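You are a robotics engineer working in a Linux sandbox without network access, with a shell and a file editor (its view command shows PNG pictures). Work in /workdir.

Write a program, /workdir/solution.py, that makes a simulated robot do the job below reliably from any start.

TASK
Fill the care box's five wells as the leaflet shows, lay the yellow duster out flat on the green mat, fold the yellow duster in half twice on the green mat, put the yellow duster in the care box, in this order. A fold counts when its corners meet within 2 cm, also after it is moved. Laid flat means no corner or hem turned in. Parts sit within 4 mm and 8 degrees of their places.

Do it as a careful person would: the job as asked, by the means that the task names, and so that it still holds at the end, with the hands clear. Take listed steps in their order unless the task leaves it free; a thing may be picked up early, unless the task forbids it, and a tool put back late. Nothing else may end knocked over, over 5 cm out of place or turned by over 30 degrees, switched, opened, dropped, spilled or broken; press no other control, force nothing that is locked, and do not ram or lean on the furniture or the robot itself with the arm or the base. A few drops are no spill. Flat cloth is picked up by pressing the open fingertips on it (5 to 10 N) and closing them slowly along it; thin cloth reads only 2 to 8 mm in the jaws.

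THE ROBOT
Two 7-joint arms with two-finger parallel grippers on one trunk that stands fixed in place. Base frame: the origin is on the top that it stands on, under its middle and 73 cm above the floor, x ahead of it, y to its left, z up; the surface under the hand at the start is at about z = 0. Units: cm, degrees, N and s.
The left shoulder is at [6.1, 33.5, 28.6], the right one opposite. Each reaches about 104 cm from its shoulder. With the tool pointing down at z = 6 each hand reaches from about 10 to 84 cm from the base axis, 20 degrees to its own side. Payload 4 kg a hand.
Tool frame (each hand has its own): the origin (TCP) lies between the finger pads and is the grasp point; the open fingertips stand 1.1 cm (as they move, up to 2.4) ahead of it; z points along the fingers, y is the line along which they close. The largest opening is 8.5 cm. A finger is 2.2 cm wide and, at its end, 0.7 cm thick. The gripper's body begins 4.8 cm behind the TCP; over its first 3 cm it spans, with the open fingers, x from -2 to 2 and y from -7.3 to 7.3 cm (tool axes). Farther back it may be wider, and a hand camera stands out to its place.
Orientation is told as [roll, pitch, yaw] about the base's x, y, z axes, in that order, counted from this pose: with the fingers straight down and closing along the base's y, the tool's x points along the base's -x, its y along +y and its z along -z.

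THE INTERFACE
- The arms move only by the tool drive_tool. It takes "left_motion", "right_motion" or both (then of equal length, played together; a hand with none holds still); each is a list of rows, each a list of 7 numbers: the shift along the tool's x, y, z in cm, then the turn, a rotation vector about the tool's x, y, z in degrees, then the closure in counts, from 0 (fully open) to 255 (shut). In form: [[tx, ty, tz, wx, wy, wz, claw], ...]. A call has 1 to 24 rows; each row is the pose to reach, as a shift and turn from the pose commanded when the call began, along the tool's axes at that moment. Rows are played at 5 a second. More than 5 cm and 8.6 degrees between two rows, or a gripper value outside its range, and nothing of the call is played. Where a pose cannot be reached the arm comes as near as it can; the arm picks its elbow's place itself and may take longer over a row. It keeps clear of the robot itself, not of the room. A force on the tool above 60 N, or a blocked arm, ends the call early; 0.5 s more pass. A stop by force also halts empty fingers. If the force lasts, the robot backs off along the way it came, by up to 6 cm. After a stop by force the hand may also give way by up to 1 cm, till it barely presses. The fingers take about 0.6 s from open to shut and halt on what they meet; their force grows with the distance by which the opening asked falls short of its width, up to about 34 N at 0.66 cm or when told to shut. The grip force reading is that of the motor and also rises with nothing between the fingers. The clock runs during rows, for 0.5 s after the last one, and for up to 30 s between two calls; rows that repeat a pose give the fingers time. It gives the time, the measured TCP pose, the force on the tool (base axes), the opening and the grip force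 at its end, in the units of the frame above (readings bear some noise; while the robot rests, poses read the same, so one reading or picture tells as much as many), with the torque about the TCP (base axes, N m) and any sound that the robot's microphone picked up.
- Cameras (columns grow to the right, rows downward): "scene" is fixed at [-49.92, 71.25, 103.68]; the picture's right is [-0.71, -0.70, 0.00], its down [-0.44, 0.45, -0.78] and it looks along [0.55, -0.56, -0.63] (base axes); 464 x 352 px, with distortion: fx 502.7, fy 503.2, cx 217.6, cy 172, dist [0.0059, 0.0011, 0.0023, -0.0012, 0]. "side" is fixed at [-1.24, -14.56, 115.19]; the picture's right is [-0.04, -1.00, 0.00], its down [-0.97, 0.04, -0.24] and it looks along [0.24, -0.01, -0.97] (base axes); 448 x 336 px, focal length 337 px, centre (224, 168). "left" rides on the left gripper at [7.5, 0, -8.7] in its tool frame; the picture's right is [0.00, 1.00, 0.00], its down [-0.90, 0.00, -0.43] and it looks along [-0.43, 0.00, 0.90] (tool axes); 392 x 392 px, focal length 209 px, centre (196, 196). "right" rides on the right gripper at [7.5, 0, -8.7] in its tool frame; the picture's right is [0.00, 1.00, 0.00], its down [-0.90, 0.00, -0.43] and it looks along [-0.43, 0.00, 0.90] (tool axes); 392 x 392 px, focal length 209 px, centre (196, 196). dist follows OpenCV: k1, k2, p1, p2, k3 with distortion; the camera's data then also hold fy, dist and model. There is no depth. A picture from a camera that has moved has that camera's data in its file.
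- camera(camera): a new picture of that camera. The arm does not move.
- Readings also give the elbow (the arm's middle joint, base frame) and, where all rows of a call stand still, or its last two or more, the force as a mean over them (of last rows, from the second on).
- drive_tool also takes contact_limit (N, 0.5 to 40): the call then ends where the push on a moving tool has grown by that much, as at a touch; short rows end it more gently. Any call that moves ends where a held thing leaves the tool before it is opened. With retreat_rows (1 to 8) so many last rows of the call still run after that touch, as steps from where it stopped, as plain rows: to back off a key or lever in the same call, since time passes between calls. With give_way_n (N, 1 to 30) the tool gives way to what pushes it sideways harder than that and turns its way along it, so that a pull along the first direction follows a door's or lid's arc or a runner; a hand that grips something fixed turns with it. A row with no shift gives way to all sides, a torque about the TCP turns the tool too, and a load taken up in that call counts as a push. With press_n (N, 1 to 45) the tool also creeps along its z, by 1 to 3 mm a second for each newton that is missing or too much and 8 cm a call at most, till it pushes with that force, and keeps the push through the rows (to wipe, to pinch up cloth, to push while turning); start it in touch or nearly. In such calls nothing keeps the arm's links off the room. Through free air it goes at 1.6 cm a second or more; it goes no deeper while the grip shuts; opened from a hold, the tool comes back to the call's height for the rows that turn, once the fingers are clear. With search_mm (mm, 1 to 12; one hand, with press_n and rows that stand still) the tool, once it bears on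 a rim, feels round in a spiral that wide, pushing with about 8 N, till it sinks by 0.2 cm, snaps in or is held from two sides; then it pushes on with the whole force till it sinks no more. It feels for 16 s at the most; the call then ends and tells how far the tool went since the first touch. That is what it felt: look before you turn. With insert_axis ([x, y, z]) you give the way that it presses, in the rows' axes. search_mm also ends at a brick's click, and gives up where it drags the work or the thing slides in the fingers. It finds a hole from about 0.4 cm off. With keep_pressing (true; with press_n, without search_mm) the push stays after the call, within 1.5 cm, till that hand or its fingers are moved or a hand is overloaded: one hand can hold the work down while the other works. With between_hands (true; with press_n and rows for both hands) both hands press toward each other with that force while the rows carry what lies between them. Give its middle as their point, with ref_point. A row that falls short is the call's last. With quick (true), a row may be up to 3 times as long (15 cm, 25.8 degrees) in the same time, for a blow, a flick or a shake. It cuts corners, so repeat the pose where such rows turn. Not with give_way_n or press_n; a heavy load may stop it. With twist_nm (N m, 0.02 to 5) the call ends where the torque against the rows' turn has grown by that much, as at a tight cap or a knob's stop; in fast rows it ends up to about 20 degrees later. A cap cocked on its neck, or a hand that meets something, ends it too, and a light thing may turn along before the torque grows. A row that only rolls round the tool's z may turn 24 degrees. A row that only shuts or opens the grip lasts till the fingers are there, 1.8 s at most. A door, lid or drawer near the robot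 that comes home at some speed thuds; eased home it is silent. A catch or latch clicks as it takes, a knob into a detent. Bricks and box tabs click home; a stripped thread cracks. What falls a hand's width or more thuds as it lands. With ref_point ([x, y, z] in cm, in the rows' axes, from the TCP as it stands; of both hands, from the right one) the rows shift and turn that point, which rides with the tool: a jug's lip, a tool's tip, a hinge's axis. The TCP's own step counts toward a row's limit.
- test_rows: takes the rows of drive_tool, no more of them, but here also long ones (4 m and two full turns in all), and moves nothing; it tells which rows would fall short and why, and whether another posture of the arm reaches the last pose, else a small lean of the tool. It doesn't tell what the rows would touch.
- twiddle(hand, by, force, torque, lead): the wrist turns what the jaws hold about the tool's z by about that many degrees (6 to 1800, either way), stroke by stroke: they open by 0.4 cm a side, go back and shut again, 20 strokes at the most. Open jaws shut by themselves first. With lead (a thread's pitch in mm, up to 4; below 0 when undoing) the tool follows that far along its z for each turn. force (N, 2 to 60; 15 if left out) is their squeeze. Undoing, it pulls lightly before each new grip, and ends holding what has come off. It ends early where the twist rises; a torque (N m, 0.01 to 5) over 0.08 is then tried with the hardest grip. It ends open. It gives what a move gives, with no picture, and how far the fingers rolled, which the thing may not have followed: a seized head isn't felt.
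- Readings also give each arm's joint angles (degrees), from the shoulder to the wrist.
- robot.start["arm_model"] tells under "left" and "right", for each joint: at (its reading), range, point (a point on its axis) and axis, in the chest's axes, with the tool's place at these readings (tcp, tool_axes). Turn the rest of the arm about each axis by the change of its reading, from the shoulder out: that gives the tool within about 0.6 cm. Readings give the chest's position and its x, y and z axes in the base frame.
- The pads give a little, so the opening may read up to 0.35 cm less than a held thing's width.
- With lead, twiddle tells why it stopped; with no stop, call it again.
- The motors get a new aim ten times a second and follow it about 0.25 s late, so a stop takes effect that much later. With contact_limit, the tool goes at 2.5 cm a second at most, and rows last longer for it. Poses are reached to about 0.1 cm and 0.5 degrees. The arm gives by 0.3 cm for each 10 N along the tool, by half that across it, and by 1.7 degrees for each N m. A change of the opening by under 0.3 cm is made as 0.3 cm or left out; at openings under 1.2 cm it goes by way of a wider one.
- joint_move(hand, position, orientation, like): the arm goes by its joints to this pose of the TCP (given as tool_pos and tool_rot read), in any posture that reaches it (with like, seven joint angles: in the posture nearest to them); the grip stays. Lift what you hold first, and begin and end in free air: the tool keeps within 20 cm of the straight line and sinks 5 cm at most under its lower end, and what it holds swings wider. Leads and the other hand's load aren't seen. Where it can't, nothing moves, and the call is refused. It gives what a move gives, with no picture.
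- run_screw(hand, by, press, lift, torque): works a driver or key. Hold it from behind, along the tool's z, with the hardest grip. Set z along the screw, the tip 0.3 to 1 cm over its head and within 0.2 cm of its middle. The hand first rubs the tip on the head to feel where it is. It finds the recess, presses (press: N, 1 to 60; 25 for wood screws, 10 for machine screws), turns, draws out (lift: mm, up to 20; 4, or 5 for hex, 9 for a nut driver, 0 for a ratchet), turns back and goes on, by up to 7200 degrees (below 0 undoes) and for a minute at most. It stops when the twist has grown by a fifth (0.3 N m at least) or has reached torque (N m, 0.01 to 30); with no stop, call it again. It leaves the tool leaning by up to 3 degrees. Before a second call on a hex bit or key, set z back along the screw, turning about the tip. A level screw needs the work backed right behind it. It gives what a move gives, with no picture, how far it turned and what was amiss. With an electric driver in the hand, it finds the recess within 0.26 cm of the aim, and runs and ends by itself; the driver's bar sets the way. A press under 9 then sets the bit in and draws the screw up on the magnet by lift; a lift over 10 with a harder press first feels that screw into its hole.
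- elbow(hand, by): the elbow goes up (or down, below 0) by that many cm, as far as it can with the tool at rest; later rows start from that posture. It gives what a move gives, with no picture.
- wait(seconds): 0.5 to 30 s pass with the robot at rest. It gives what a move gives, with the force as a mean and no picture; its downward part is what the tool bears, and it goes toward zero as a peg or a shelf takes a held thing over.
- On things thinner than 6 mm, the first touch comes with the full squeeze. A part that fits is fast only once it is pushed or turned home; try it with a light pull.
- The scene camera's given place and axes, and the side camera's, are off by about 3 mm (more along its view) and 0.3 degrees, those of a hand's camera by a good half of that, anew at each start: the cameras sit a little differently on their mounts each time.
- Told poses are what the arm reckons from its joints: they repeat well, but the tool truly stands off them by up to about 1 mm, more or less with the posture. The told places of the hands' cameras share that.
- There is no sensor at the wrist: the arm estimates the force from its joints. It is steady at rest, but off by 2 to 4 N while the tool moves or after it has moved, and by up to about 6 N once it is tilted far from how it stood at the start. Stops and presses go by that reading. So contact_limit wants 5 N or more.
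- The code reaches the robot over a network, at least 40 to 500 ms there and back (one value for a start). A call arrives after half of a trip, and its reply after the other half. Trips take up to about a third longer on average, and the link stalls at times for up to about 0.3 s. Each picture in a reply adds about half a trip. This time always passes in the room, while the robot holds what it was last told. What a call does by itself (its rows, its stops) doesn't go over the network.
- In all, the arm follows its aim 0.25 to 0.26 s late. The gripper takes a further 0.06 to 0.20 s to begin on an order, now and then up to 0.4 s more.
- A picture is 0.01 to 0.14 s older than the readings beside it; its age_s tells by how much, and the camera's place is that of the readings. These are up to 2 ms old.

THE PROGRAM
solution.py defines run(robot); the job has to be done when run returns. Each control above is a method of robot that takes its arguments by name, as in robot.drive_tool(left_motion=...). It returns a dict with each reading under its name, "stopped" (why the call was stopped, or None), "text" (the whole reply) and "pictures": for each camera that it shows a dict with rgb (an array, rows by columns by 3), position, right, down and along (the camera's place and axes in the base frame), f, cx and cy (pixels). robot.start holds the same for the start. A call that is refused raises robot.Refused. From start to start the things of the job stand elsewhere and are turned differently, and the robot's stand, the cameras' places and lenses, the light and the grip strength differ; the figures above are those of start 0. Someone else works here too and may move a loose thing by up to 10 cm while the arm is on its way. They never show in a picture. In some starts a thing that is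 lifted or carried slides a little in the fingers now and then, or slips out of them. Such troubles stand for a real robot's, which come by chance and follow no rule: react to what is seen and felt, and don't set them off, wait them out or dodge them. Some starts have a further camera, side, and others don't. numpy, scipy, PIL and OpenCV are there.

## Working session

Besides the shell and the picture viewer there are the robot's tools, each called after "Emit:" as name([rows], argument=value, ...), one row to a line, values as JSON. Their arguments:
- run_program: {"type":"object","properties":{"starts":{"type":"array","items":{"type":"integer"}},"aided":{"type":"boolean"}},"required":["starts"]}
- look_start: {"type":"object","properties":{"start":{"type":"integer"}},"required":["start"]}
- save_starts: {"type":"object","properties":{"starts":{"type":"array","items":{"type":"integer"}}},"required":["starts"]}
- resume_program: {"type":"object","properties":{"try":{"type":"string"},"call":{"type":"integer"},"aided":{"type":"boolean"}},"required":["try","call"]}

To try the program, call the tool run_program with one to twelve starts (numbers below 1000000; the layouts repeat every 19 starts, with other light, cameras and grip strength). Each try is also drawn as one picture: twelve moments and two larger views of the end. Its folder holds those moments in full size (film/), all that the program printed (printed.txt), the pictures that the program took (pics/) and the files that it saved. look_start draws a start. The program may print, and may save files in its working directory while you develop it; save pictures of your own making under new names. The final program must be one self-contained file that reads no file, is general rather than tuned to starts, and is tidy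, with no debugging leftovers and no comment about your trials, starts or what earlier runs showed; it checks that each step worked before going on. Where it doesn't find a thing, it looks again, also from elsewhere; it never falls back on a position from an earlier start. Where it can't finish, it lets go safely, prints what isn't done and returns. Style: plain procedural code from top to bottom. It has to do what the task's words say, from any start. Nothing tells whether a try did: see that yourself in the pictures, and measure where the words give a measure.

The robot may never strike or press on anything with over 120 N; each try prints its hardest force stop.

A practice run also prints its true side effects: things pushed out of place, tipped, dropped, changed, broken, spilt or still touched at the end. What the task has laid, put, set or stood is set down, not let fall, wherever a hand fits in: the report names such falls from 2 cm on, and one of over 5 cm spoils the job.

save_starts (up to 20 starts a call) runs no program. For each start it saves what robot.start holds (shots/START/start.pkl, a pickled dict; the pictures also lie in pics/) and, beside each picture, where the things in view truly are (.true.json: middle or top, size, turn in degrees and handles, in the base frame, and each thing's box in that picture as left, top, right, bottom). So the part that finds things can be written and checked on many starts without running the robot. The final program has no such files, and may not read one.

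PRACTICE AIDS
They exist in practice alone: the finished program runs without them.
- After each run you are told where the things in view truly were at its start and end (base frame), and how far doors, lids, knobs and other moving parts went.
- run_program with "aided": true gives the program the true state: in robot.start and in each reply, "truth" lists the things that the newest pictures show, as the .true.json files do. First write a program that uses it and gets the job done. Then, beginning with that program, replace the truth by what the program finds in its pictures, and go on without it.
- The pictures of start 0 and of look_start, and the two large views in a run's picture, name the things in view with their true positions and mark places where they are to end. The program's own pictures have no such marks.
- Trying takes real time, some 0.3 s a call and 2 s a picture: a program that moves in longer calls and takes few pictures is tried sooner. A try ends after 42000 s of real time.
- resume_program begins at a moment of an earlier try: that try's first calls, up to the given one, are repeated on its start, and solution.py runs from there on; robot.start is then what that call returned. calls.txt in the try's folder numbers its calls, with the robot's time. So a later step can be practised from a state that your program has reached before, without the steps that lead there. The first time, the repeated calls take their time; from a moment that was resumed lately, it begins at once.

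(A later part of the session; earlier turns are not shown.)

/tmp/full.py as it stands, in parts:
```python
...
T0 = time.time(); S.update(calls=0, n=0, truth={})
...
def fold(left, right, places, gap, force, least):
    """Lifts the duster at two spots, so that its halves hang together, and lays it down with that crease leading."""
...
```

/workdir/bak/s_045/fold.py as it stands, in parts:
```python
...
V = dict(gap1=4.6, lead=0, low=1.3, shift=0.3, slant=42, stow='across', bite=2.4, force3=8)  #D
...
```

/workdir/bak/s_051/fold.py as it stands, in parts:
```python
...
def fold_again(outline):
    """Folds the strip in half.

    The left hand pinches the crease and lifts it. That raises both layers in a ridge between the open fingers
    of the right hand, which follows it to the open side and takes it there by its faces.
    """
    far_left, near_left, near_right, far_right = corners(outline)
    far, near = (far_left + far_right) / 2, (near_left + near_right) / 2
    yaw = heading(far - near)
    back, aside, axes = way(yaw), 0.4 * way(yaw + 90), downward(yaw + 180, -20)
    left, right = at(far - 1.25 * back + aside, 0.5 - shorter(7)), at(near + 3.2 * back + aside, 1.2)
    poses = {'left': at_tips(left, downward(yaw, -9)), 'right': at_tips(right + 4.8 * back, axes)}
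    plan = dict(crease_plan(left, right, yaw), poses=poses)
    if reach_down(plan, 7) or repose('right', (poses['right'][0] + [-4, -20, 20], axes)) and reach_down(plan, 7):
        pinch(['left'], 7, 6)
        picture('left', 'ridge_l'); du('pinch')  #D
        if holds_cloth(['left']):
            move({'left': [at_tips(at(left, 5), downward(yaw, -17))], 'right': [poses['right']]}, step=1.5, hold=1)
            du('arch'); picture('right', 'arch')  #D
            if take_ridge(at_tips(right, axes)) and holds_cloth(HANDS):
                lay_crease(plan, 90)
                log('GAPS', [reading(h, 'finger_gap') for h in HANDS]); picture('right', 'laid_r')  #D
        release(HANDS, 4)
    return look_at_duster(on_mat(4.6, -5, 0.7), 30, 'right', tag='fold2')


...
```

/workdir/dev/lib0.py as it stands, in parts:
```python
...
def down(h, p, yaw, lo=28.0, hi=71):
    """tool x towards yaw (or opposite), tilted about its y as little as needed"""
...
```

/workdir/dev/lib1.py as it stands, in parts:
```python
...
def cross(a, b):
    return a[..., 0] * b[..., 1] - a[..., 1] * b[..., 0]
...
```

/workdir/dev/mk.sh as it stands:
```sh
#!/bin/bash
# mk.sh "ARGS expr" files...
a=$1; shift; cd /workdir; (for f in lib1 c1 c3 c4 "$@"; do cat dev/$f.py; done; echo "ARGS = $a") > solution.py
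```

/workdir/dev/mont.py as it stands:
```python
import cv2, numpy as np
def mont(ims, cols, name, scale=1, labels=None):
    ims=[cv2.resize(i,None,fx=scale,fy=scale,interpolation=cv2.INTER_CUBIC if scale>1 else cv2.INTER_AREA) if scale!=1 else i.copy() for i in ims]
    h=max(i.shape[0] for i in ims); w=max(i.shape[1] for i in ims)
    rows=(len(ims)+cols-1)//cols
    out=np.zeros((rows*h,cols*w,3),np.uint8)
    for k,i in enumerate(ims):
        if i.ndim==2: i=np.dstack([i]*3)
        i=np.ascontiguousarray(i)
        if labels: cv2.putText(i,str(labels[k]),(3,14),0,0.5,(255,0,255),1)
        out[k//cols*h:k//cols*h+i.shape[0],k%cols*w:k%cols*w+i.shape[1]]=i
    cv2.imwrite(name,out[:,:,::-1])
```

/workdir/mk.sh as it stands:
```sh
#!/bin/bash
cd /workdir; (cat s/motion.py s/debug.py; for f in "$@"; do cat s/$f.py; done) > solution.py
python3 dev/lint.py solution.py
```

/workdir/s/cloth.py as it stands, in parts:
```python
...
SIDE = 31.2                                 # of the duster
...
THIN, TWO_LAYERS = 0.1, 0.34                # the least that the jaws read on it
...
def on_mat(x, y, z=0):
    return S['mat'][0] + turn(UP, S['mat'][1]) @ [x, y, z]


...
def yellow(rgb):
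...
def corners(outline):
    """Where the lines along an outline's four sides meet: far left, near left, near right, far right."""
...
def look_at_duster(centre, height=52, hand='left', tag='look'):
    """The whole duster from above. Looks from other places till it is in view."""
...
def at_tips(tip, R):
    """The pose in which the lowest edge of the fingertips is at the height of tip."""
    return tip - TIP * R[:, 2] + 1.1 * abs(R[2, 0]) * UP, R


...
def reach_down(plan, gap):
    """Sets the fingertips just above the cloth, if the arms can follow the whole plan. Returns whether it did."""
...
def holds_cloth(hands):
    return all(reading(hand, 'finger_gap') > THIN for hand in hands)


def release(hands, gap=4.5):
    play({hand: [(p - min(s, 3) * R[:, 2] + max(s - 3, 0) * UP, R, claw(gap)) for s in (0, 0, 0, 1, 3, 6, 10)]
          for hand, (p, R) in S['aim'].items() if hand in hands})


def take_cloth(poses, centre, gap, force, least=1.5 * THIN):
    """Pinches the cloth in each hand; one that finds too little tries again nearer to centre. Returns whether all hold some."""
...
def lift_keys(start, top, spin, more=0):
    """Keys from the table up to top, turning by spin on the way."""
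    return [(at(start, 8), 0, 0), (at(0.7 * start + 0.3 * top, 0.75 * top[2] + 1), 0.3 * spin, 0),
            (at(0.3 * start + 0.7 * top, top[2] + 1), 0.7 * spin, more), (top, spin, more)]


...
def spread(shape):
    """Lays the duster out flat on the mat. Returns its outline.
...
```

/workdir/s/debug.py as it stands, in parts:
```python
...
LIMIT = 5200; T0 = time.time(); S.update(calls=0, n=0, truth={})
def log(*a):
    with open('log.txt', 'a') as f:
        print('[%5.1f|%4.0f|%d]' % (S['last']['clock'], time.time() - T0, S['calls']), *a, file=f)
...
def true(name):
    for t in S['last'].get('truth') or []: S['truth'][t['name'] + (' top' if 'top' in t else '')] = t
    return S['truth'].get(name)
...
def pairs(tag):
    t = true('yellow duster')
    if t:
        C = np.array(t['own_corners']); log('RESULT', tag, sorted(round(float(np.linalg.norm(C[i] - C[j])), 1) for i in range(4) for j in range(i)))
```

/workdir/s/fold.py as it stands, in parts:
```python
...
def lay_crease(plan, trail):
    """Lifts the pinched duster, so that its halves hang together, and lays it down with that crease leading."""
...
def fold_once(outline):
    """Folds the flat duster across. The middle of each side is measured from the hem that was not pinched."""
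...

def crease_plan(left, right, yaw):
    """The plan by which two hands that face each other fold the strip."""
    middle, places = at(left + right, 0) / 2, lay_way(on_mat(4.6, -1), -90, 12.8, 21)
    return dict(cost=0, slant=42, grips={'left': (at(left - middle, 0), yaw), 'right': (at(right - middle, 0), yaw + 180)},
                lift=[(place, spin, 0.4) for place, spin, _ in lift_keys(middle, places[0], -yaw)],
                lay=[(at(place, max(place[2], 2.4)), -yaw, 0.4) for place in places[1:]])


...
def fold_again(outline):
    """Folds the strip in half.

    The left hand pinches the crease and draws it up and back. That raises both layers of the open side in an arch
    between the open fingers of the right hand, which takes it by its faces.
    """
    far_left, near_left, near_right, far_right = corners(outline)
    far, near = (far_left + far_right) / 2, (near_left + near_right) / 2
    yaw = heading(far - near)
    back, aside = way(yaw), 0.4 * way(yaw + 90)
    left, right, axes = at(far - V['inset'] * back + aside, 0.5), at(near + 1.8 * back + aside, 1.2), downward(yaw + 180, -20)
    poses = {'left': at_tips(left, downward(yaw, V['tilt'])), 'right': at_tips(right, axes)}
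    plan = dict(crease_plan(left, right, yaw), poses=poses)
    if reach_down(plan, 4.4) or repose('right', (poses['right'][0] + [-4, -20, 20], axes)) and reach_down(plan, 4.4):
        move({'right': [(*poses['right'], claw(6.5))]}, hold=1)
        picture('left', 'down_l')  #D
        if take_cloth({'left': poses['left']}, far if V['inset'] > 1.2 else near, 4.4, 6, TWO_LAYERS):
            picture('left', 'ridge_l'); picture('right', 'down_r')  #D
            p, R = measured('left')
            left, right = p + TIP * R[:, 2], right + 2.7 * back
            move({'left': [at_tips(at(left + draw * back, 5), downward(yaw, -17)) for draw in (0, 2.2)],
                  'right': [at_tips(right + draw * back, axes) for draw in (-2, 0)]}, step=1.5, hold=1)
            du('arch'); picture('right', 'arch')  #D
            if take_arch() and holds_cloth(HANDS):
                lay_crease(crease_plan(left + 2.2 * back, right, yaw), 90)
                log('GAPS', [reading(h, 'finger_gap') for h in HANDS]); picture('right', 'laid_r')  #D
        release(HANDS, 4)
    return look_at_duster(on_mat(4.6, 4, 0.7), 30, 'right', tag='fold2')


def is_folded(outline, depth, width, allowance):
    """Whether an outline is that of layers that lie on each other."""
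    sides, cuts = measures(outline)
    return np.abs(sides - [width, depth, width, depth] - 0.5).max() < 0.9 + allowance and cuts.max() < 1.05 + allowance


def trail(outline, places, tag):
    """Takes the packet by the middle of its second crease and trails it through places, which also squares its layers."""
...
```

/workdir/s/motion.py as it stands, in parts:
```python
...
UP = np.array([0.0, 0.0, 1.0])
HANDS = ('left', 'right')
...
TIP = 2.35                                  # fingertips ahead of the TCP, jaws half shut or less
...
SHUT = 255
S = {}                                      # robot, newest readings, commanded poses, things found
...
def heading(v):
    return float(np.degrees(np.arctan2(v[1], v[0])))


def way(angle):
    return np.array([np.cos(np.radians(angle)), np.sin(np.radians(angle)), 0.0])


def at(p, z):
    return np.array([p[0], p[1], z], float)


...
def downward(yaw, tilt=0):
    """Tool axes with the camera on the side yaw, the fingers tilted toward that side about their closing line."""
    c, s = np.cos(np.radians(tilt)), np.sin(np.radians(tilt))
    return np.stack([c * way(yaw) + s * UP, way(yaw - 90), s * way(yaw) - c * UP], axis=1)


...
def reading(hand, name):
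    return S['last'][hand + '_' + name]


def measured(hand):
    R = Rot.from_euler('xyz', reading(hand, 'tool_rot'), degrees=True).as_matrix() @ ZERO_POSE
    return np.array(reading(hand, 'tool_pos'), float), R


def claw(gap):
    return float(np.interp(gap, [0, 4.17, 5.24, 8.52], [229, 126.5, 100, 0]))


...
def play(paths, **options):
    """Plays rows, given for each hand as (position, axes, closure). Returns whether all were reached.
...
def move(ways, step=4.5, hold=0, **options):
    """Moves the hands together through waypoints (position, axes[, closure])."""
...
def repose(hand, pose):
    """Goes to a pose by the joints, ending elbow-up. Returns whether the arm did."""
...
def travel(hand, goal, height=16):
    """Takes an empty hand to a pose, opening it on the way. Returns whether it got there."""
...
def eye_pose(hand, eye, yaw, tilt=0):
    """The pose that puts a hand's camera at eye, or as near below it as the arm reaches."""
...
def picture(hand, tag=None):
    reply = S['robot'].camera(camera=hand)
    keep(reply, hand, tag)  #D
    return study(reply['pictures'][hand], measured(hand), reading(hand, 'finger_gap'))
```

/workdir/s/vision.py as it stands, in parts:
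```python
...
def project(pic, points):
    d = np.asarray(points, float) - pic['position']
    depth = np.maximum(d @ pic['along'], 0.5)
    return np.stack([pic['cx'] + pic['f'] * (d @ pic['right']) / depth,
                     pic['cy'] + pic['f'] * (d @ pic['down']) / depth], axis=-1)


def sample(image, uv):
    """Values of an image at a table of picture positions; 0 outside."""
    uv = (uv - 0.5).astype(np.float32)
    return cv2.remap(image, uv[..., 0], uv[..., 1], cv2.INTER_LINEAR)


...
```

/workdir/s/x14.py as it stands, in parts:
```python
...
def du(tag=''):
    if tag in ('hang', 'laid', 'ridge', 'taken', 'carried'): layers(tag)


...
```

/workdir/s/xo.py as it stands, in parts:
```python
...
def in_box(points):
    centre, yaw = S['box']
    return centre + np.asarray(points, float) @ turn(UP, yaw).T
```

```bash
cd /workdir; cat s/x13.py; echo ------; cat s/x3.py; echo -----; cat dev/t50.py; echo -----; cat dev/t48.py; echo ----; cat s/vision.py; sed -n 280,290p s/cloth.py
```

```text
def truly():
    C = np.array(true('yellow duster')['own_corners'])
    return max(np.linalg.norm(a - b) for a in C for b in C)


def put_duster_away():
    shape = look_at_duster(on_mat(-8, 33), 46, tag='heap')
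    S.update(held=[], trail=90)
    for attempt in range(9):
        outline = spread(shape)
        log('RESULT flat')
        shape = fold_once(outline)
        pairs('fold1')
        if not is_folded(shape['outline'], SIDE / 2, SIDE, 0.3):
            continue
        shape = fold_again(shape['outline'])
        pairs('fold2')
        if truly() < 6 and is_folded(shape['outline'], SIDE / 2, SIDE / 2, 1.5):
            for k, (eye, yaw, tilt) in enumerate((([-2, 4, 14], 0, 15),)):
                p = corners(shape['outline'])[1]
                pose = eye_pose('right', at(p + [eye[0], -eye[1] * 0, 0], eye[2]) + [0, 0, 4], yaw, tilt)
                if pose and travel('right', pose): picture('right', 'corner')
            shape = trail(shape['outline'], [in_box([3.1, y, z]) for y, z in ((10, 8), (0, 7), (-4, 4), (-6, 2.4))], 'stow')
            pairs('stow')
        if time.time() - T0 > LIMIT - 1500:
            return
------


def fill_wells():
    first_look()
    for hand, y in (('right', -25), ('left', 15)):
        pose = eye_pose(hand, np.array([31, y, 46]), 0)
        if not repose(hand, pose):
            park(other(hand))
            repose(hand, pose)
-----
import sys,glob,pickle,re; sys.path.insert(0,'.')
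from solution import *
import solution as so
np.set_printoptions(precision=1,suppress=True,linewidth=200)
for f in sorted(f for p in sys.argv[1].split('+') for f in glob.glob('runs/%s*/p*_arch.pkl'%p)):
    D=pickle.load(open(f,'rb')); S['last']=D['read']
    p,R=measured('right'); pic=study(D['pic'],(p,R),reading('right','finger_gap'))
    tip=p+TIP*R[:,2]; yaw=heading(-R[:,0])
    steps=np.arange(-6,6,0.05); off=np.array([-7,-6,-5,-4,-3,-2,-1,0,1,2,3,4,5,6,7])
    places=at(tip,0.3)+steps[:,None,None]*way(yaw)+off[:,None]*way(yaw+90)
    cloth=sample(yellow(pic['rgb'].astype(np.float32))*pic['open'],project(pic,places))>0.5
    e=np.where(cloth.any(axis=0),steps[cloth.argmax(axis=0)],9)
    print(f[5:8],f.split('start')[1][:-9],e,'hem %.1f %.1f'%(e[:4].min(),e[-4:].min()))
-----
import sys,glob,re,ast,numpy as np
np.set_printoptions(precision=1,suppress=True,linewidth=220,sign=' ',floatmode='fixed')
def rows(pats):
  for pat in pats.split('+'):
   for d in sorted(glob.glob('runs/'+pat+'*'),key=lambda d:int(d.split('start')[1])):
    T=None; n=d.split('start')[1]
    for l in open(d+'/log.txt'):
        m=re.search(r'\] (\w+) duster (\[\[.*\]\])',l)
        if m:
            C=np.array(ast.literal_eval(m.group(2))); t=m.group(1)
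            if t in('op','smooth','ironed'): T=None; flat=C
            elif t=='fold1': T={'fold1':C,'g':[],'flat':flat}
            elif T is not None: T[t]=C
        if T is None: continue
        m=re.search(r'GAPS (\[.*?\])',l)
        if m: T['g'].append(ast.literal_eval(m.group(1)))
        m=re.search(r'\] area (.*)',l)
        if m: T['area']=m.group(1)
        m=re.search(r'RESULT (fold2) .*, (\S+)\]',l)
        if m:
            C=T['fold1']; F=T['flat']; near=np.argsort(F[:,0])[:2]; o=np.argsort(-C[:,1]); L,R=o[:2],o[2:]
            try: o=[int([k for k in L if k in near][0]),int([k for k in L if k not in near][0]),int([k for k in R if k not in near][0]),int([k for k in R if k in near][0])]
            except IndexError: continue
            yield pat,n,{k:(v[o] if isinstance(v,np.ndarray) else v) for k,v in T.items()}
def mx(F): return max(np.linalg.norm(a-b) for a in F for b in F)
if __name__=='__main__':
  G=[]
  for pat,n,T in rows(sys.argv[1]):
    F=T['fold2']; m=F-F.mean(axis=0); f1=T['fold1']
    print(pat,'%3s %4.1f'%(n,mx(F)),'y',m[:,1],'x',m[:,0],'z',F[:,2],'f1',(f1[1]-f1[0])[:2],(f1[2]-f1[3])[:2],'z',f1[[0,3],2],T['area'],[g[1] for g in T['g']],T['g'][-1][0] if T['g'] else '')
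    if mx(F)<3.2: G.append(m)
  G=np.array(G); M=G.mean(axis=0); np.set_printoptions(precision=2); print(len(G),'mean\n',M.T,'\nsd\n',G.std(axis=0).T)
  print('raw',np.sort([mx(F) for F in G]).round(1))
  for name,modes in (('xoff',[(0,[1,1,-1,-1])]),('xoff+f1',[(0,[1,1,-1,-1]),(0,[1,-1,-1,1])]),('+yoff',[(0,[1,1,-1,-1]),(0,[1,-1,-1,1]),(1,[1,1,-1,-1])])):
    H=G.copy()
    for ax,v in modes:
        v=np.array(v)/2; H[:,:,ax]-=(M[:,ax]@v)*v
    print(name,np.sort([mx(F) for F in H]).round(1), 'flat z',np.sort([mx(F[:,:2]) for F in H]).round(1))
----
# ---------------------------------------------------------------- seeing

MAST = (((-3.8, -3.8, 4), (3.8, 3.8, 8)), ((-11, -2.7, 8), (6.5, 2.7, 11)),
        *(((-0.3 * z - 4, -2.2, 10 + z), (-0.3 * z + 2.5, 2.2, 15 + z)) for z in range(0, 30, 5)))


def project(pic, points):
    d = np.asarray(points, float) - pic['position']
    depth = np.maximum(d @ pic['along'], 0.5)
    return np.stack([pic['cx'] + pic['f'] * (d @ pic['right']) / depth,
                     pic['cy'] + pic['f'] * (d @ pic['down']) / depth], axis=-1)


def sample(image, uv):
    """Values of an image at a table of picture positions; 0 outside."""
    uv = (uv - 0.5).astype(np.float32)
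    return cv2.remap(image, uv[..., 0], uv[..., 1], cv2.INTER_LINEAR)


def blur(image, sigma):
    return cv2.GaussianBlur(image, (0, 0), sigma)


def between(x, low, high, soft):
    return np.clip(np.minimum(x - low, high - x) / soft + 0.5, 0, 1)


def cover(pic, points):
    """The part of a picture that a convex thing with these points covers."""
    mask, ahead = np.zeros(pic['rgb'].shape[:2], np.uint8), points[(points - pic['position']) @ pic['along'] > 0]
    if len(ahead):
        cv2.fillConvexPoly(mask, cv2.convexHull(project(pic, ahead).astype(np.int32)), 1)
    return mask > 0


def corners_of(low, high):
    return np.array([[x, y, z] for x in (low[0], high[0]) for y in (low[1], high[1]) for z in (low[2], high[2])])


def study(pic, pose, gap):
    """Adds to a hand camera's picture how much each pixel looks like each material, and where the robot hides the view."""
    rgb = pic['rgb'].astype(np.float32)
    pic['tone'] = tone = np.log(blur(rgb, 0.7) + 8)
    red, blue, light = tone[..., 0] - tone[..., 1], tone[..., 2] - tone[..., 1], tone[..., 1]
    shade = np.clip(70 * np.log(rgb[..., 1] + 8) - 140, 0, 255).astype(np.uint8)
    speckle = blur(cv2.medianBlur(cv2.absdiff(shade, cv2.medianBlur(shade, 7)), 5).astype(np.float32), 1)
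    tan = between(blur(red + blue, 1), -0.3, 0.075, 0.06) * between(blur(red - blue, 1), 0.12, 0.8, 0.1)
    gold = between(red, -0.08, 0.47, 0.08) * between(blue, -3, -0.38, 0.12)
    glare = between(red, -0.05, 0.07, 0.04) * between(light, 5.15, 9, 0.2) * np.interp(blue, [-0.25, -0.1, 0.04, 0.08], [1, 0.55, 0.55, 0])
    pic['maps'] = dict(
        sage=between(red, -0.3, -0.06, 0.06) * between(blue, -0.2, 0.09, 0.06),
        blue=between(blue, 0.095, 0.6, 0.08) * between(red, -0.4, 0.04, 0.06),
        gold=np.maximum(gold, glare).astype(np.float32),
        amber=between(red, 0.33, 1.5, 0.1) * between(blue, -3, -0.24, 0.12),
        white=between(red + blue, -0.16, 0.05, 0.06) * between(red - blue, -0.08, 0.28, 0.08) * between(light, 4.5, 9, 0.4),
        black=between(red, -0.1, 0.1, 0.06) * between(blue, -0.08, 0.16, 0.06) * between(light, 0, 4.9, 0.5),
        cork=tan * between(speckle, 2.6, 99, 1.6) * between(blur(light, 1.5), 4.1, 9, 0.3),
        wood=tan * between(light, 4.7, 9, 0.3),
        green=between(red, -1, -0.25, 0.1) * between(blue, -0.4, 0.05, 0.06))
    tip = np.interp(gap, [4, 8.5], [TIP, 1.1])
    hidden = np.zeros(light.shape, bool)
    for s in (1, -1):
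        for low, high in (((-1.2, s * gap / 2, tip - 3.8), (1.2, s * (gap / 2 + 0.9), tip + 0.1)),
                          ((-2, s * (gap / 2 + 0.2), -6), (1.7, s * 7.5, tip - 3.6)), ((-3, 0, -7), (2.2, s * 7.5, -4.8))):
            hidden |= cover(pic, corners_of(low, high) @ pose[1].T + pose[0])
    for low, high in MAST:
        hidden |= cover(pic, corners_of(low, high))
    pic['open'] = (~hidden).astype(np.float32)
    return pic


def climb(score, start, steps, rounds=5):
    """Pattern search for the best of score, which rates a whole table of guesses at once."""
    best, steps = np.array(start, float), np.array(steps, float)
    free = np.flatnonzero(steps)
    moves = np.zeros((3 ** len(free), len(best)))
    moves[:, free] = np.array(list(np.ndindex(*[3] * len(free)))) - 1
    moves = moves[np.argsort(np.abs(moves).sum(axis=1), kind='stable')]
    moves = moves[np.abs(moves).sum(axis=1) <= 2]
    for _ in range(rounds):
        for _ in range(8):
            values = score(best + moves * steps)
            k = int(np.argmax(values))
            best = best + moves[k] * steps
            if k == 0:
                break
        steps = steps / 2
    return best, float(values[k])




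def swing(grips, keys, step=4.5, slant=0, **options):
    """Takes the hands through keys (middle, spin, widening), also if one loses the cloth. Returns whether they got through."""
    fine = [keys[0]]
    for a, b in zip(keys, keys[1:]):
        count = int(np.ceil(max(np.linalg.norm(b[0] - a[0]) / 9, abs(b[1] - a[1]) / 20, abs(b[2] - a[2]) / 6, 0.1)))
        fine += [[u + (v - u) * (k + 1) / count for u, v in zip(a, b)] for k in range(count)]
    ways = {hand: hold_poses(hand, grip, fine, slant) for hand, grip in grips.items()}
    for _ in range(3):
        if move(ways, step=step, **options):
```

```bash
cd /workdir; cat dev/mock4.py; echo ----; cat dev/t31.py; echo ----; cat dev/t49.py; ls runs | tail -40
```

```text
# folds and stow on ideal outlines
exec(open('/workdir/dev/mock3.py').read().split("if __name__=='__main__':\n    os.makedirs('/tmp/m3'")[0])
os.makedirs('/tmp/m3',exist_ok=True); os.chdir('/tmp/m3'); os.system('rm -f log.txt')
seen=set(); G['TWO_LAYERS']=0.15
for n in range(19):
    r=setup(n)
    if tuple(S['mat'][0]) in seen: continue
    seen.add(tuple(S['mat'][0])); log('====',n,S['mat'][0]); print('====',S['mat'][0]); S.update(trail=0)
    r.cloth=frame(on_mat(7.5,-3),0,15.6,31.2,.4,.25); o=fold_once(frame(on_mat(0,0),4,31,31,0,.25))['outline']
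    r.cloth=frame(on_mat(4.6,-4),0,15.6,15.6,.4,.25); o=fold_again(o)['outline']
    r.cloth=frame(in_box([3.1,0,0]),0,15.6,15.6,1.4,.25); trail(o,[in_box([3.1, y, z]) for y, z in ((10, 8), (0, 7), (-4, 4), (-6, 2.4))],'s')
----
import sys,glob,pickle,cv2; sys.path.insert(0,'dev')
from mont import mont
fs=[f for d in sys.argv[1].split('+') for f in sorted(glob.glob('runs/'+d+'*/p[0-9]*.pkl')) if any(t in f.split('/')[-1] for t in sys.argv[2].split(','))]
x0,y0,x1,y1=map(int,sys.argv[5].split(','))
mont([cv2.resize(pickle.load(open(f,'rb'))['pic']['rgb'][y0:y1,x0:x1].copy(),None,fx=float(sys.argv[4]),fy=float(sys.argv[4]),interpolation=cv2.INTER_CUBIC) for f in fs],int(sys.argv[3]),'v/a.png',1,labels=[f.split('start')[1][:2]+' '+f.split('/')[-1][:-4] for f in fs])
----
import sys; sys.path.insert(0,'dev')
from t48 import *
for pat in sys.argv[1].split('+'):
  for d in sorted(glob.glob('runs/'+pat+'*'),key=lambda d:int(d.split('start')[1])):
    hist=[]
    for l in open(d+'/log.txt'):
        m=re.search(r'\] (\w+) duster (\[\[.*\]\])',l)
        if m: hist.append((m.group(1),np.array(ast.literal_eval(m.group(2)))))
        m=re.search(r'LAY span (\S+) to (\d+)',l)
        if m: hist.append(('L'+m.group(2),None))
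        if 'RESULT fold1' in l:
            H=[h for h in hist if h[0] in('op','smooth','ironed','fold1') or h[1] is None]
            F=[h for h in H if h[0] in('op','smooth','ironed')][-1][1]; c=F.mean(axis=0)
            o=[int(np.argmax((F-c)[:,:2]@v)) for v in ([-1,1],[1,1],[1,-1],[-1,-1])]
            print(pat,d.split('start')[1],' '.join(t if C is None else t[:2]+str(C[o,2]).replace(' ',',').replace(',,',',').replace('[,','[') for t,C in H[-6:]))
            hist=[]
046_start72
046_start73
046_start74
046_start75
046_start76
046_start77
046_start78
046_start79
046_start80
047_start81
047_start82
047_start83
047_start84
047_start85
047_start86
047_start87
047_start88
047_start89
047_start90
047_start91
047_start92
048_start87
049_start87
050_start87
051_start100
051_start101
051_start102
051_start103
051_start104
051_start93
051_start94
051_start95
051_start96
051_start97
051_start98
051_start99
052_start87
053_start87
054_start87
055_start87
```

```bash
cd /workdir; python3 - <<'E'
import re
s=open('s/fold.py').read()
s=s.replace("V['inset'] * back","1.25 * back").replace("V['tilt']","-9").replace("far if V['inset'] > 1.2 else near","far")
open('s/fold.py','w').write(s)
E
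./mk.sh vision places models parts cloth fold main; python3 dev/t50.py 046+047; python3 dev/t48.py 046+047 | cut -c1-260
```

```text
046 69/p37 [-1.  -1.  -1.  -1.1 -1.1 -1.1 -0.8 -0.  -1.1 -1.3 -1.5 -1.6 -1.6 -1.6 -1.6] hem -1.1 -1.6
046 70/p45 [-1.4 -1.5 -1.5 -1.6 -1.4  2.3  1.3 -1.1 -1.2 -1.5 -1.5 -1.5 -1.4 -1.4 -1.3] hem -1.6 -1.5
046 71/p33 [-1.7 -1.7 -1.6 -1.6 -1.7 -1.6 -1.  -0.5 -1.2 -1.3 -1.3 -1.3 -1.4 -1.4 -1.4] hem -1.7 -1.4
046 72/p27 [-1.3 -1.3 -1.4 -1.4 -1.5 -1.6 -1.2  1.5 -1.4 -1.7 -1.8 -1.7 -1.7 -1.7 -1.6] hem -1.4 -1.7
046 73/p39 [-1.6 -1.6 -1.6 -1.5 -1.5 -1.4 -1.1 -0.6 -0.9 -1.5 -1.6 -1.6 -1.6 -1.6 -1.6] hem -1.6 -1.6
046 74/p29 [-1.5 -1.5 -1.6 -1.6 -1.5  4.  -1.2  1.7  0.7 -0.8 -1.5 -1.6 -1.6 -1.6 -1.5] hem -1.6 -1.6
046 75/p30 [1.4 1.1 9.  4.5 0.4 0.7 4.3 9.  9.  9.  9.  9.  9.  9.  2.5] hem 1.1 2.5
046 76/p36 [-1.8 -1.8 -1.8 -1.8 -1.7 -1.7 -1.3  1.4 -1.5 -1.8 -1.9 -1.9 -1.9 -2.  -2. ] hem -1.8 -2.0
046 77/p31 [-1.6 -1.5 -1.5 -1.5 -1.4 -1.   0.5  3.6  5.2  5.8 -1.3 -1.7 -1.8 -1.7 -1.7] hem -1.6 -1.8
046 78/p31 [1.3 1.2 9.  2.6 0.9 1.1 4.8 5.8 5.1 1.8 1.4 2.5 9.  1.6 1.6] hem 1.2 1.6
046 79/p30 [-0.2 -0.4 -0.6 -0.7 -0.2  0.4  1.2  2.6  4.2  5.5 -0.5 -0.9 -0.9 -0.8 -0.7] hem -0.7 -0.9
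046 80/p33 [-0.3 -0.5 -0.6 -0.5 -0.1  2.9  5.5  9.   9.   9.   0.4 -0.  -0.3 -0.4 -0.4] hem -0.6 -0.4
047 81/p12 [-4.5 -4.6 -4.7 -4.7 -4.6 -4.5 -4.  -1.  -3.1 -4.4 -4.7 -4.7 -4.7 -4.7 -4.6] hem -4.7 -4.7
047 82/p16 [-6.  -6.  -6.  -6.  -6.  -6.  -6.  -6.  -5.9 -5.4 -4.9 -4.4 -3.9 -3.4 -3. ] hem -6.0 -4.4
047 82/p26 [-6.  -6.  -6.  -6.  -6.  -6.  -6.  -6.  -5.7 -5.8 -5.7 -5.6 -5.6 -5.5 -5.4] hem -6.0 -5.6
047 82/p31 [-4.4 -4.5 -4.4 -4.4 -4.3 -4.3 -4.1 -1.5 -4.3 -4.5 -4.6 -4.6 -4.7 -4.8 -4.8] hem -4.5 -4.8
047 84/p17 [-6. -6. -6. -6. -6. -6. -6. -6. -6. -6. -6. -6. -6. -6. -6.] hem -6.0 -6.0
047 85/p21 [-4.6 -4.6 -4.7 -4.8 -4.7 -4.7 -4.6 -3.9 -4.7 -4.9 -4.9 -4.9 -4.9 -4.9 -4.9] hem -4.8 -4.9
047 86/p19 [-6.  -6.  -6.  -6.  -6.  -6.  -6.  -6.  -6.  -6.  -5.6 -6.  -6.  -6.  -6. ] hem -6.0 -6.0
047 86/p25 [-6.  -6.  -6.  -6.  -5.9 -6.  -6.  -6.  -6.  -6.  -6.  -6.  -6.  -6.  -6. ] hem -6.0 -6.0
047 87/p11 [-4.6 -4.8 -4.8 -4.6 -1.4 -1.1 -3.2 -3.6 -3.9 -4.1 -4.2 -4.4 -4.6 -4.6 -4.6] hem -4.8 -4.6
047 87/p24 [-6. -6. -6. -6. -6. -6. -6. -6. -6. -6. -6. -6. -6. -6. -6.] hem -6.0 -6.0
047 87/p29 [-1.3 -1.3 -1.3 -1.2 -1.1 -1.1 -0.7 -0.7 -1.  -1.1 -1.3 -1.4 -1.5 -1.7 -1.8] hem -1.3 -1.8
047 88/p12 [-6. -6. -6. -6. -6. -6. -6. -6. -6. -6. -6. -6. -6. -6. -6.] hem -6.0 -6.0
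047 88/p20 [-6. -6. -6. -6. -6. -6. -6. -6. -6. -6. -6. -6. -6. -6. -6.] hem -6.0 -6.0
047 90/p12 [-4.2 -4.1 -4.1 -4.2 -4.2 -4.1 -3.8 -1.1 -0.7  0.4 -4.4 -4.5 -4.4 -4.4 -4.3] hem -4.2 -4.5
047 90/p24 [-1.1 -1.1 -1.1 -1.2 -1.2 -1.1  3.3  4.3 -0.3 -1.1 -1.4 -1.5 -1.5 -1.5 -1.5] hem -1.2 -1.5
047 92/p22 [-5.1 -5.  -5.  -5.  -5.  -5.  -4.9 -4.6 -3.2 -4.7 -5.3 -5.5 -5.5 -5.5 -5.5] hem -5.1 -5.5
046  69  3.8 y [ 0.9  0.9  0.3 -2.0] x [-0.6 -0.4  0.1  0.9] z [ 2.2  1.8  0.9  0.3] f1 [ 0.2 -0.2] [ 0.5 -0.6] z [ 1.4  0.5] 259 sides, cuts [16.7 16.1 16.5 15.1] [0.7 0.8 0.1 0.1] [0.49, 0.49] 0.49
046  70  2.5 y [-0.7  1.0  0.6 -0.9] x [-0.8  0.5  0.2  0.1] z [ 1.5  0.3  0.3  0.3] f1 [ 0.5  0.0] [ 0.3 -0.3] z [ 1.2  0.3] 260 sides, cuts [16.1 15.9 16.8 16.1] [0.5 1.6 0.5 0.3] [0.59, 0.36] 0.56
046  71  1.5 y [-0.1  0.6  0.4 -0.8] x [-0.7  0.5  0.3 -0.0] z [ 0.4  0.4  0.3  0.3] f1 [ 0.9 -0.3] [ 0.5 -0.2] z [ 0.3  0.5] 263 sides, cuts [16.7 15.7 16.9 15.9] [1.  0.7 0.5 0.1] [0.45, 0.45] 0.45
046  72  1.4 y [-0.2  0.5  0.4 -0.5] x [ 0.1 -0.6  0.8 -0.2] z [ 1.1  0.6  0.6  0.3] f1 [ 0.5  0.3] [ 0.7  0.2] z [ 1.0  0.5] 252 sides, cuts [15.9 15.7 16.4 15.4] [0.5 0.3 0.4 0.1] [0.47, 0.44] 0.61
046  73  2.5 y [-0.3  0.6  0.5 -0.7] x [ 0.2 -0.2  0.5 -0.3] z [ 2.6  0.7  0.3  0.3] f1 [-0.1  1.0] [ 0.2  0.2] z [ 2.4  0.4] 252 sides, cuts [16.  15.5 16.4 15.5] [0.2 0.4 0.3 0.1] [0.49, 0.46] 0.53
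046  74  2.7 y [-1.0  0.9  1.0 -1.0] x [-0.2 -0.2  1.1 -0.6] z [ 0.5  0.4  0.4  0.3] f1 [ 0.3  1.1] [ 0.5  0.4] z [ 0.4  0.4] 263 sides, cuts [16.1 16.  17.  15.8] [0.2 0.8 0.2 0.2] [0.48, 0.43] 0.55
046  75 20.2 y [  9.7  10.1 -10.1  -9.8] x [ 0.9  0.7 -0.6 -0.9] z [ 0.8  0.3  0.3  0.4] f1 [ 0.6  0.2] [ 0.5 -0.2] z [ 0.7  0.3] 286 sides, cuts [15.6 15.2 21.4 17.3] [0.1 1.4 2.6 0.1] [0.33] 0.36
046  76  1.2 y [ 0.1  0.5  0.1 -0.7] x [ 0.3 -0.4  0.4 -0.4] z [ 0.7  0.5  0.4  0.4] f1 [-0.2  0.5] [ 0.5 -0.2] z [ 0.5  0.4] 250 sides, cuts [16.  15.7 16.1 15.5] [0.2 0.5 0.2 0.1] [0.43, 0.43] 0.49
046  77  2.3 y [-0.9  0.8  0.8 -0.7] x [-0.4 -0.1  0.9 -0.2] z [ 1.1  0.4  0.3  0.4] f1 [ 0.2  0.7] [ 0.6  0.2] z [ 0.5  0.3] 261 sides, cuts [16.1 15.9 17.  15.9] [0.4 1.  0.5 0.4] [0.88, 0.71, 0.54] 0.37
046  78 16.7 y [ 8.3  8.2 -8.2 -8.4] x [-0.2 -0.1  0.2  0.1] z [ 0.5  0.3  0.3  0.4] f1 [ 1.1 -0.2] [ 0.7  0.3] z [ 0.5  0.3] 255 sides, cuts [16.4 16.9 16.1 14.7] [0.8 1.  0.2 0.2] [0.32] 0.32
046  79  2.5 y [-1.0  1.1  0.9 -0.9] x [-0.4 -0.5  1.1 -0.0] z [ 0.8  0.5  0.4  0.3] f1 [ 0.5  0.7] [ 0.5  0.5] z [ 0.4  0.3] 264 sides, cuts [15.8 16.4 17.6 15.5] [1.  0.6 0.7 0.1] [1.15, 1.2, 0.43, 0.41] 0.53
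046  80  1.8 y [-0.1  0.8  0.1 -0.9] x [-0.1 -0.4  0.5  0.1] z [ 1.3  0.9  0.6  0.5] f1 [ 0.3  0.5] [ 0.6  0.3] z [ 0.9  0.3] 254 sides, cuts [15.9 16.4 16.2 15.4] [0.8 0.4 0.4 0.1] [0.64, 0.6] 0.48
047  90  1.6 y [-0.3  0.5  0.4 -0.7] x [ 0.0 -0.4  0.7 -0.4] z [ 0.9  0.8  0.4  0.4] f1 [ 0.4  0.4] [ 0.5  0.5] z [ 0.4  0.3] 254 sides, cuts [15.9 15.8 16.7 15.5] [0.7 0.5 0.5 0.3] [0.43] 0.48
10 mean
 [[-0.22 -0.20  0.64 -0.21]
 [-0.46  0.72  0.51 -0.79]
 [ 0.49 -0.05 -0.20 -0.25]] 
sd
 [[ 0.36  0.37  0.31  0.23]
 [ 0.39  0.22  0.29  0.13]
 [ 0.44  0.14  0.19  0.17]]
raw [ 1.20  1.40  1.50  1.60  1.80  2.30  2.50  2.50  2.50  2.70]
xoff [ 1.40  1.40  1.60  1.70  1.70  2.10  2.20  2.50  2.50  2.70] flat z [ 1.30  1.40  1.40  1.60  1.70  1.70  1.90  2.10  2.20  2.70]
xoff+f1 [ 1.30  1.40  1.40  1.50  1.80  1.90  2.20  2.30  2.40  2.50] flat z [ 1.30  1.30  1.30  1.40  1.50  1.80  1.80  1.90  2.20  2.40]
+yoff [ 1.20  1.30  1.30  1.40  1.60  2.20  2.30  2.30  2.40  2.60] flat z [ 1.20  1.20  1.30  1.30  1.30  1.50  1.90  2.00  2.30  2.40]
```

```bash
cd /workdir; python3 - <<'E'
s=open('s/fold.py').read()
a=s.index('def crease_plan'); b=s.index('def is_folded')
s=s[:a]+'''def crease_plan(left, right, yaw, more):
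    """The plan by which two hands that face each other fold the strip. Its ends brush the mat before it comes down."""
    middle = at(left + right, 0) / 2
    places = [on_mat(4.6, y, z) for y, z in ((20, 15), (19, 13.2), (2, 8.6), (-5, 2.6), (-8, 2.4))]
    return dict(cost=0, slant=42, grips={'left': (at(left - middle, 0), yaw), 'right': (at(right - middle, 0), yaw + 180)},
                lift=[(place, spin, more) for place, spin, _ in lift_keys(middle, places[0], -yaw)],
                lay=[(place, -yaw, more) for place in places[1:]])


def hem_ahead(back):
    """How far ahead of the right fingertips the arch's hem lies, where it rests on the mat beside them."""
    pic, (p, R) = picture('right', 'arch'), measured('right')
    steps, asides = np.arange(-6, 6, 0.05), np.array([-7, -6, -5, -4, 4, 5, 6, 7])
    places = at(p + TIP * R[:, 2], 0.3) + steps[:, None, None] * back + asides[:, None] * np.cross(UP, back)
    cloth = sample(yellow(pic['rgb'].astype(np.float32)) * pic['open'], project(pic, places)) > 0.5
    return np.where(cloth.any(axis=0), steps[cloth.argmax(axis=0)], 6).reshape(2, 4).min(axis=1).min()


def take_arch(back):
    """Shuts the right hand on both layers of the arch. Returns how far it had to advance for that, or None.

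    It goes deeper where it finds one layer alone, and comes from one side where the crown props the jaws.
    """
    (p, R), ahead, aside = S['aim']['right'], float(np.clip(hem_ahead(back) + 1.9, -1, 3.8)), 0
    for _ in range(3):
        start = p + ahead * back
        move({'right': [(start, R, claw(6.5))]}, step=1.5, hold=1)
        play({'right': [(start + f * aside * R[:, 1], R, c)
                        for f, c in zip((0, 0.5, 1, 1, 1), (claw(4), claw(2.5), claw(1.3), SHUT, SHUT))]})
        gap = reading('right', 'finger_gap')
        log('GAPS', [reading(h, 'finger_gap') for h in HANDS], 'ahead %.1f' % ahead); picture('right', 'ridge_r')  #D
        if 0.38 < gap < 0.75:
            return ahead
        play({'right': [(start, R, claw(6.5))] * 3})
        if gap < 0.5:
            ahead = min(ahead + 0.8, 4)
        else:
            aside = -1.5 if aside > 0 else 1.5
    return None


def fold_again(outline):
    """Folds the strip in half.

    The left hand pinches the crease and draws it up and back. That raises both layers of the open side in an arch
    between the open fingers of the right hand, which takes it by its faces.
    """
    far_left, near_left, near_right, far_right = corners(outline)
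    far, near = (far_left + far_right) / 2, (near_left + near_right) / 2
    yaw = heading(far - near)
    back, aside, axes = way(yaw), way(yaw + 90), downward(yaw + 180, -20)
    left, right = at(far - 1.25 * back + 0.65 * aside, 0.5), at(near + 1.8 * back + 0.4 * aside, 1.2)
    poses = {'left': at_tips(left, downward(yaw, -9)), 'right': at_tips(right, axes)}
    plan = dict(crease_plan(left, right, yaw, 0), poses=poses)
    if reach_down(plan, 4.4) or repose('right', (poses['right'][0] + [-4, -20, 20], axes)) and reach_down(plan, 4.4):
        move({'right': [(*poses['right'], claw(6.5))]}, hold=1)
        picture('left', 'down_l')  #D
        if take_cloth({'left': poses['left']}, far, 4.4, 6, TWO_LAYERS):
            picture('left', 'ridge_l')  #D
            p, R = measured('left')
            left, right = p + TIP * R[:, 2], right + 2.7 * back
            move({'left': [at_tips(at(left + draw * back, 5), downward(yaw, -17)) for draw in (0, 2.2)],
                  'right': [at_tips(right + draw * back, axes) for draw in (-2, 0)]}, step=1.5, hold=1)
            du('arch')  #D
            ahead = take_arch(back)
            if ahead is not None and holds_cloth(HANDS):
                lay_crease(crease_plan(left + 2.2 * back, right + ahead * back, yaw, 0.2 + 0.7 * ahead), 90)
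                log('GAPS', [reading(h, 'finger_gap') for h in HANDS]); picture('right', 'laid_r')  #D
        release(HANDS, 4)
    return look_at_duster(on_mat(3, -4, 0.7), 30, 'right', tag='fold2')


'''+s[b:]
open('s/fold.py','w').write(s)
E
cat > s/x13.py <<'E'


def truly():
    C = np.array(true('yellow duster')['own_corners'])
    return max(np.linalg.norm(a - b) for a in C for b in C)


def put_duster_away():
    shape = look_at_duster(on_mat(-8, 33), 46, tag='heap')
    S.update(held=[], trail=90)
    for attempt in range(9):
        outline = spread(shape)
        log('RESULT flat')
        shape = fold_once(outline)
        pairs('fold1')
        if not is_folded(shape['outline'], SIDE / 2, SIDE, 0.3):
            continue
        shape = fold_again(shape['outline'])
        pairs('fold2')
        if truly() < 6 and is_folded(shape['outline'], SIDE / 2, SIDE / 2, 1.5):
            C = corners(shape['outline'])
            for p, z, tag in ((C[2] + [1, 2, 0], 13, 'low'), (C[1] + [1, -1, 0], 17, 'corner')):
                pose = eye_pose('right', at(p, z), 0, 8)
                if pose and travel('right', pose, 4): picture('right', tag)
            shape = trail(shape['outline'], [in_box([3.1, y, z]) for y, z in ((10, 8), (0, 7), (-4, 4), (-6, 2.4))], 'stow')
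            pairs('stow')
        if time.time() - T0 > LIMIT - 1500:
            return
        S['held'] = list(corners(shape['outline'])[[0, 2, 3]])
E
./mk.sh vision places models parts cloth fold main; cat dev/mock3.py | head -80; python3 dev/mock4.py 2>&1 | tail -30
```

```text
"""planner check: real pictures of run 012, kinematic robot"""
import sys,glob; sys.argv=[0]+sys.argv[1:]
exec(open('/workdir/dev/mock2.py').read().split("if __name__")[0])
def prep(D):
    rd=D['read']; pic=D['pic']; old=S['last']
    h='left' if np.linalg.norm(pic['position']-rd['left_tool_pos'])<13 else 'right'
    S['last']=rd; out=study(pic,measured(h),rd[h+'_finger_gap']); S['last']=old; return out
class M3(Mock):
    def reply(s,*a,**k):
        r=Mock.reply(s,*a,**k)
        for h in HANDS: r[h+'_finger_gap']=max(r[h+'_finger_gap'],.2)
        return r
    def drive_tool(s,**kw):
        if kw.pop('quick',0): return s.reply()
        r=Mock.drive_tool(s,**kw); a,b=(limbs(h,*s.pose[h]) for h in HANDS)
        room=(np.linalg.norm(a[:,None,:3]-b[:,:3],axis=2)-a[:,None,3]-b[:,3]).min()
        if room<1.5: print('ROOM',room,s.t)
        return r
def setup(n):
    r=M3(n,0); begin(r); S['mat']=(at(r.mat,0),0.); S['box']=(r.box,0.); S['parts']={k:seat(k,i) for k,i in {'jar':1,'bottle':0,'green pot':2,'blue pot':3,'cork':4}.items()}
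    for h,y in (('right',-25),('left',15)): repose(h,eye_pose(h,np.array([31,y,46]),0))
    stand_by('right'); return r
def shape_of(f):
    D=pickle.load(open(f,'rb')); t=[t for t in D['truth'] or [] if 'duster' in t['name']]
    return trace(prep(D),t[0]['centre'] if t else S['mat'][0])
if __name__=='__main__':
    os.makedirs('/tmp/m3',exist_ok=True); os.chdir('/tmp/m3'); os.system('rm -f log.txt')
    for d in sorted(glob.glob('/workdir/runs/'+sys.argv[1]),key=lambda d:int(d.split('start')[1])):
        n=int(d.split('start')[1])
        for f in sorted(glob.glob(d+'/p[0-9]*.pkl')):
            tag=f.split('_')[-1][:-4]
            if tag not in sys.argv[2].split(','): continue
            r=setup(n); sh=shape_of(f); t0=time.time(); t=r.t; log('====',n,tag)
            S.update(held=[] if tag=='heap' else [on_mat(2,-14)] if tag=='op0' else [on_mat(-14,-11),on_mat(-14,12)],trail=90 if tag=='op0' else 0,repeats=int(tag not in('heap','op0')),missed=[],aligned=True,vary=lambda:[(.3,25,0,False),(.3,25,1,True)][n%2])
            ok=drag_out(sh) if tag=='heap' else smooth_corners(sh['outline']) if tag=='op8' else lay_out(sh,4.2,7,.3)
            print(n,tag,ok,'%.1f/%.0f'%(time.time()-t0,r.t-t),end=' | ')
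==== [39.5  8.5  0. ]
==== [39.5 13.5  0. ]
==== [39.5 23.5  0. ]
ROOM 1.0178925229377755 101.00000000000065
==== [39.5 33.5  0. ]
ROOM 0.8991578564287064 71.30000000000038
ROOM -2.018051981576372 101.80000000000067
==== [34.5 28.5  0. ]
ROOM 0.3580763093621755 70.30000000000037
ROOM -0.47329602241556135 100.80000000000065
==== [34.5 18.5  0. ]
==== [39.5 18.5  0. ]
```

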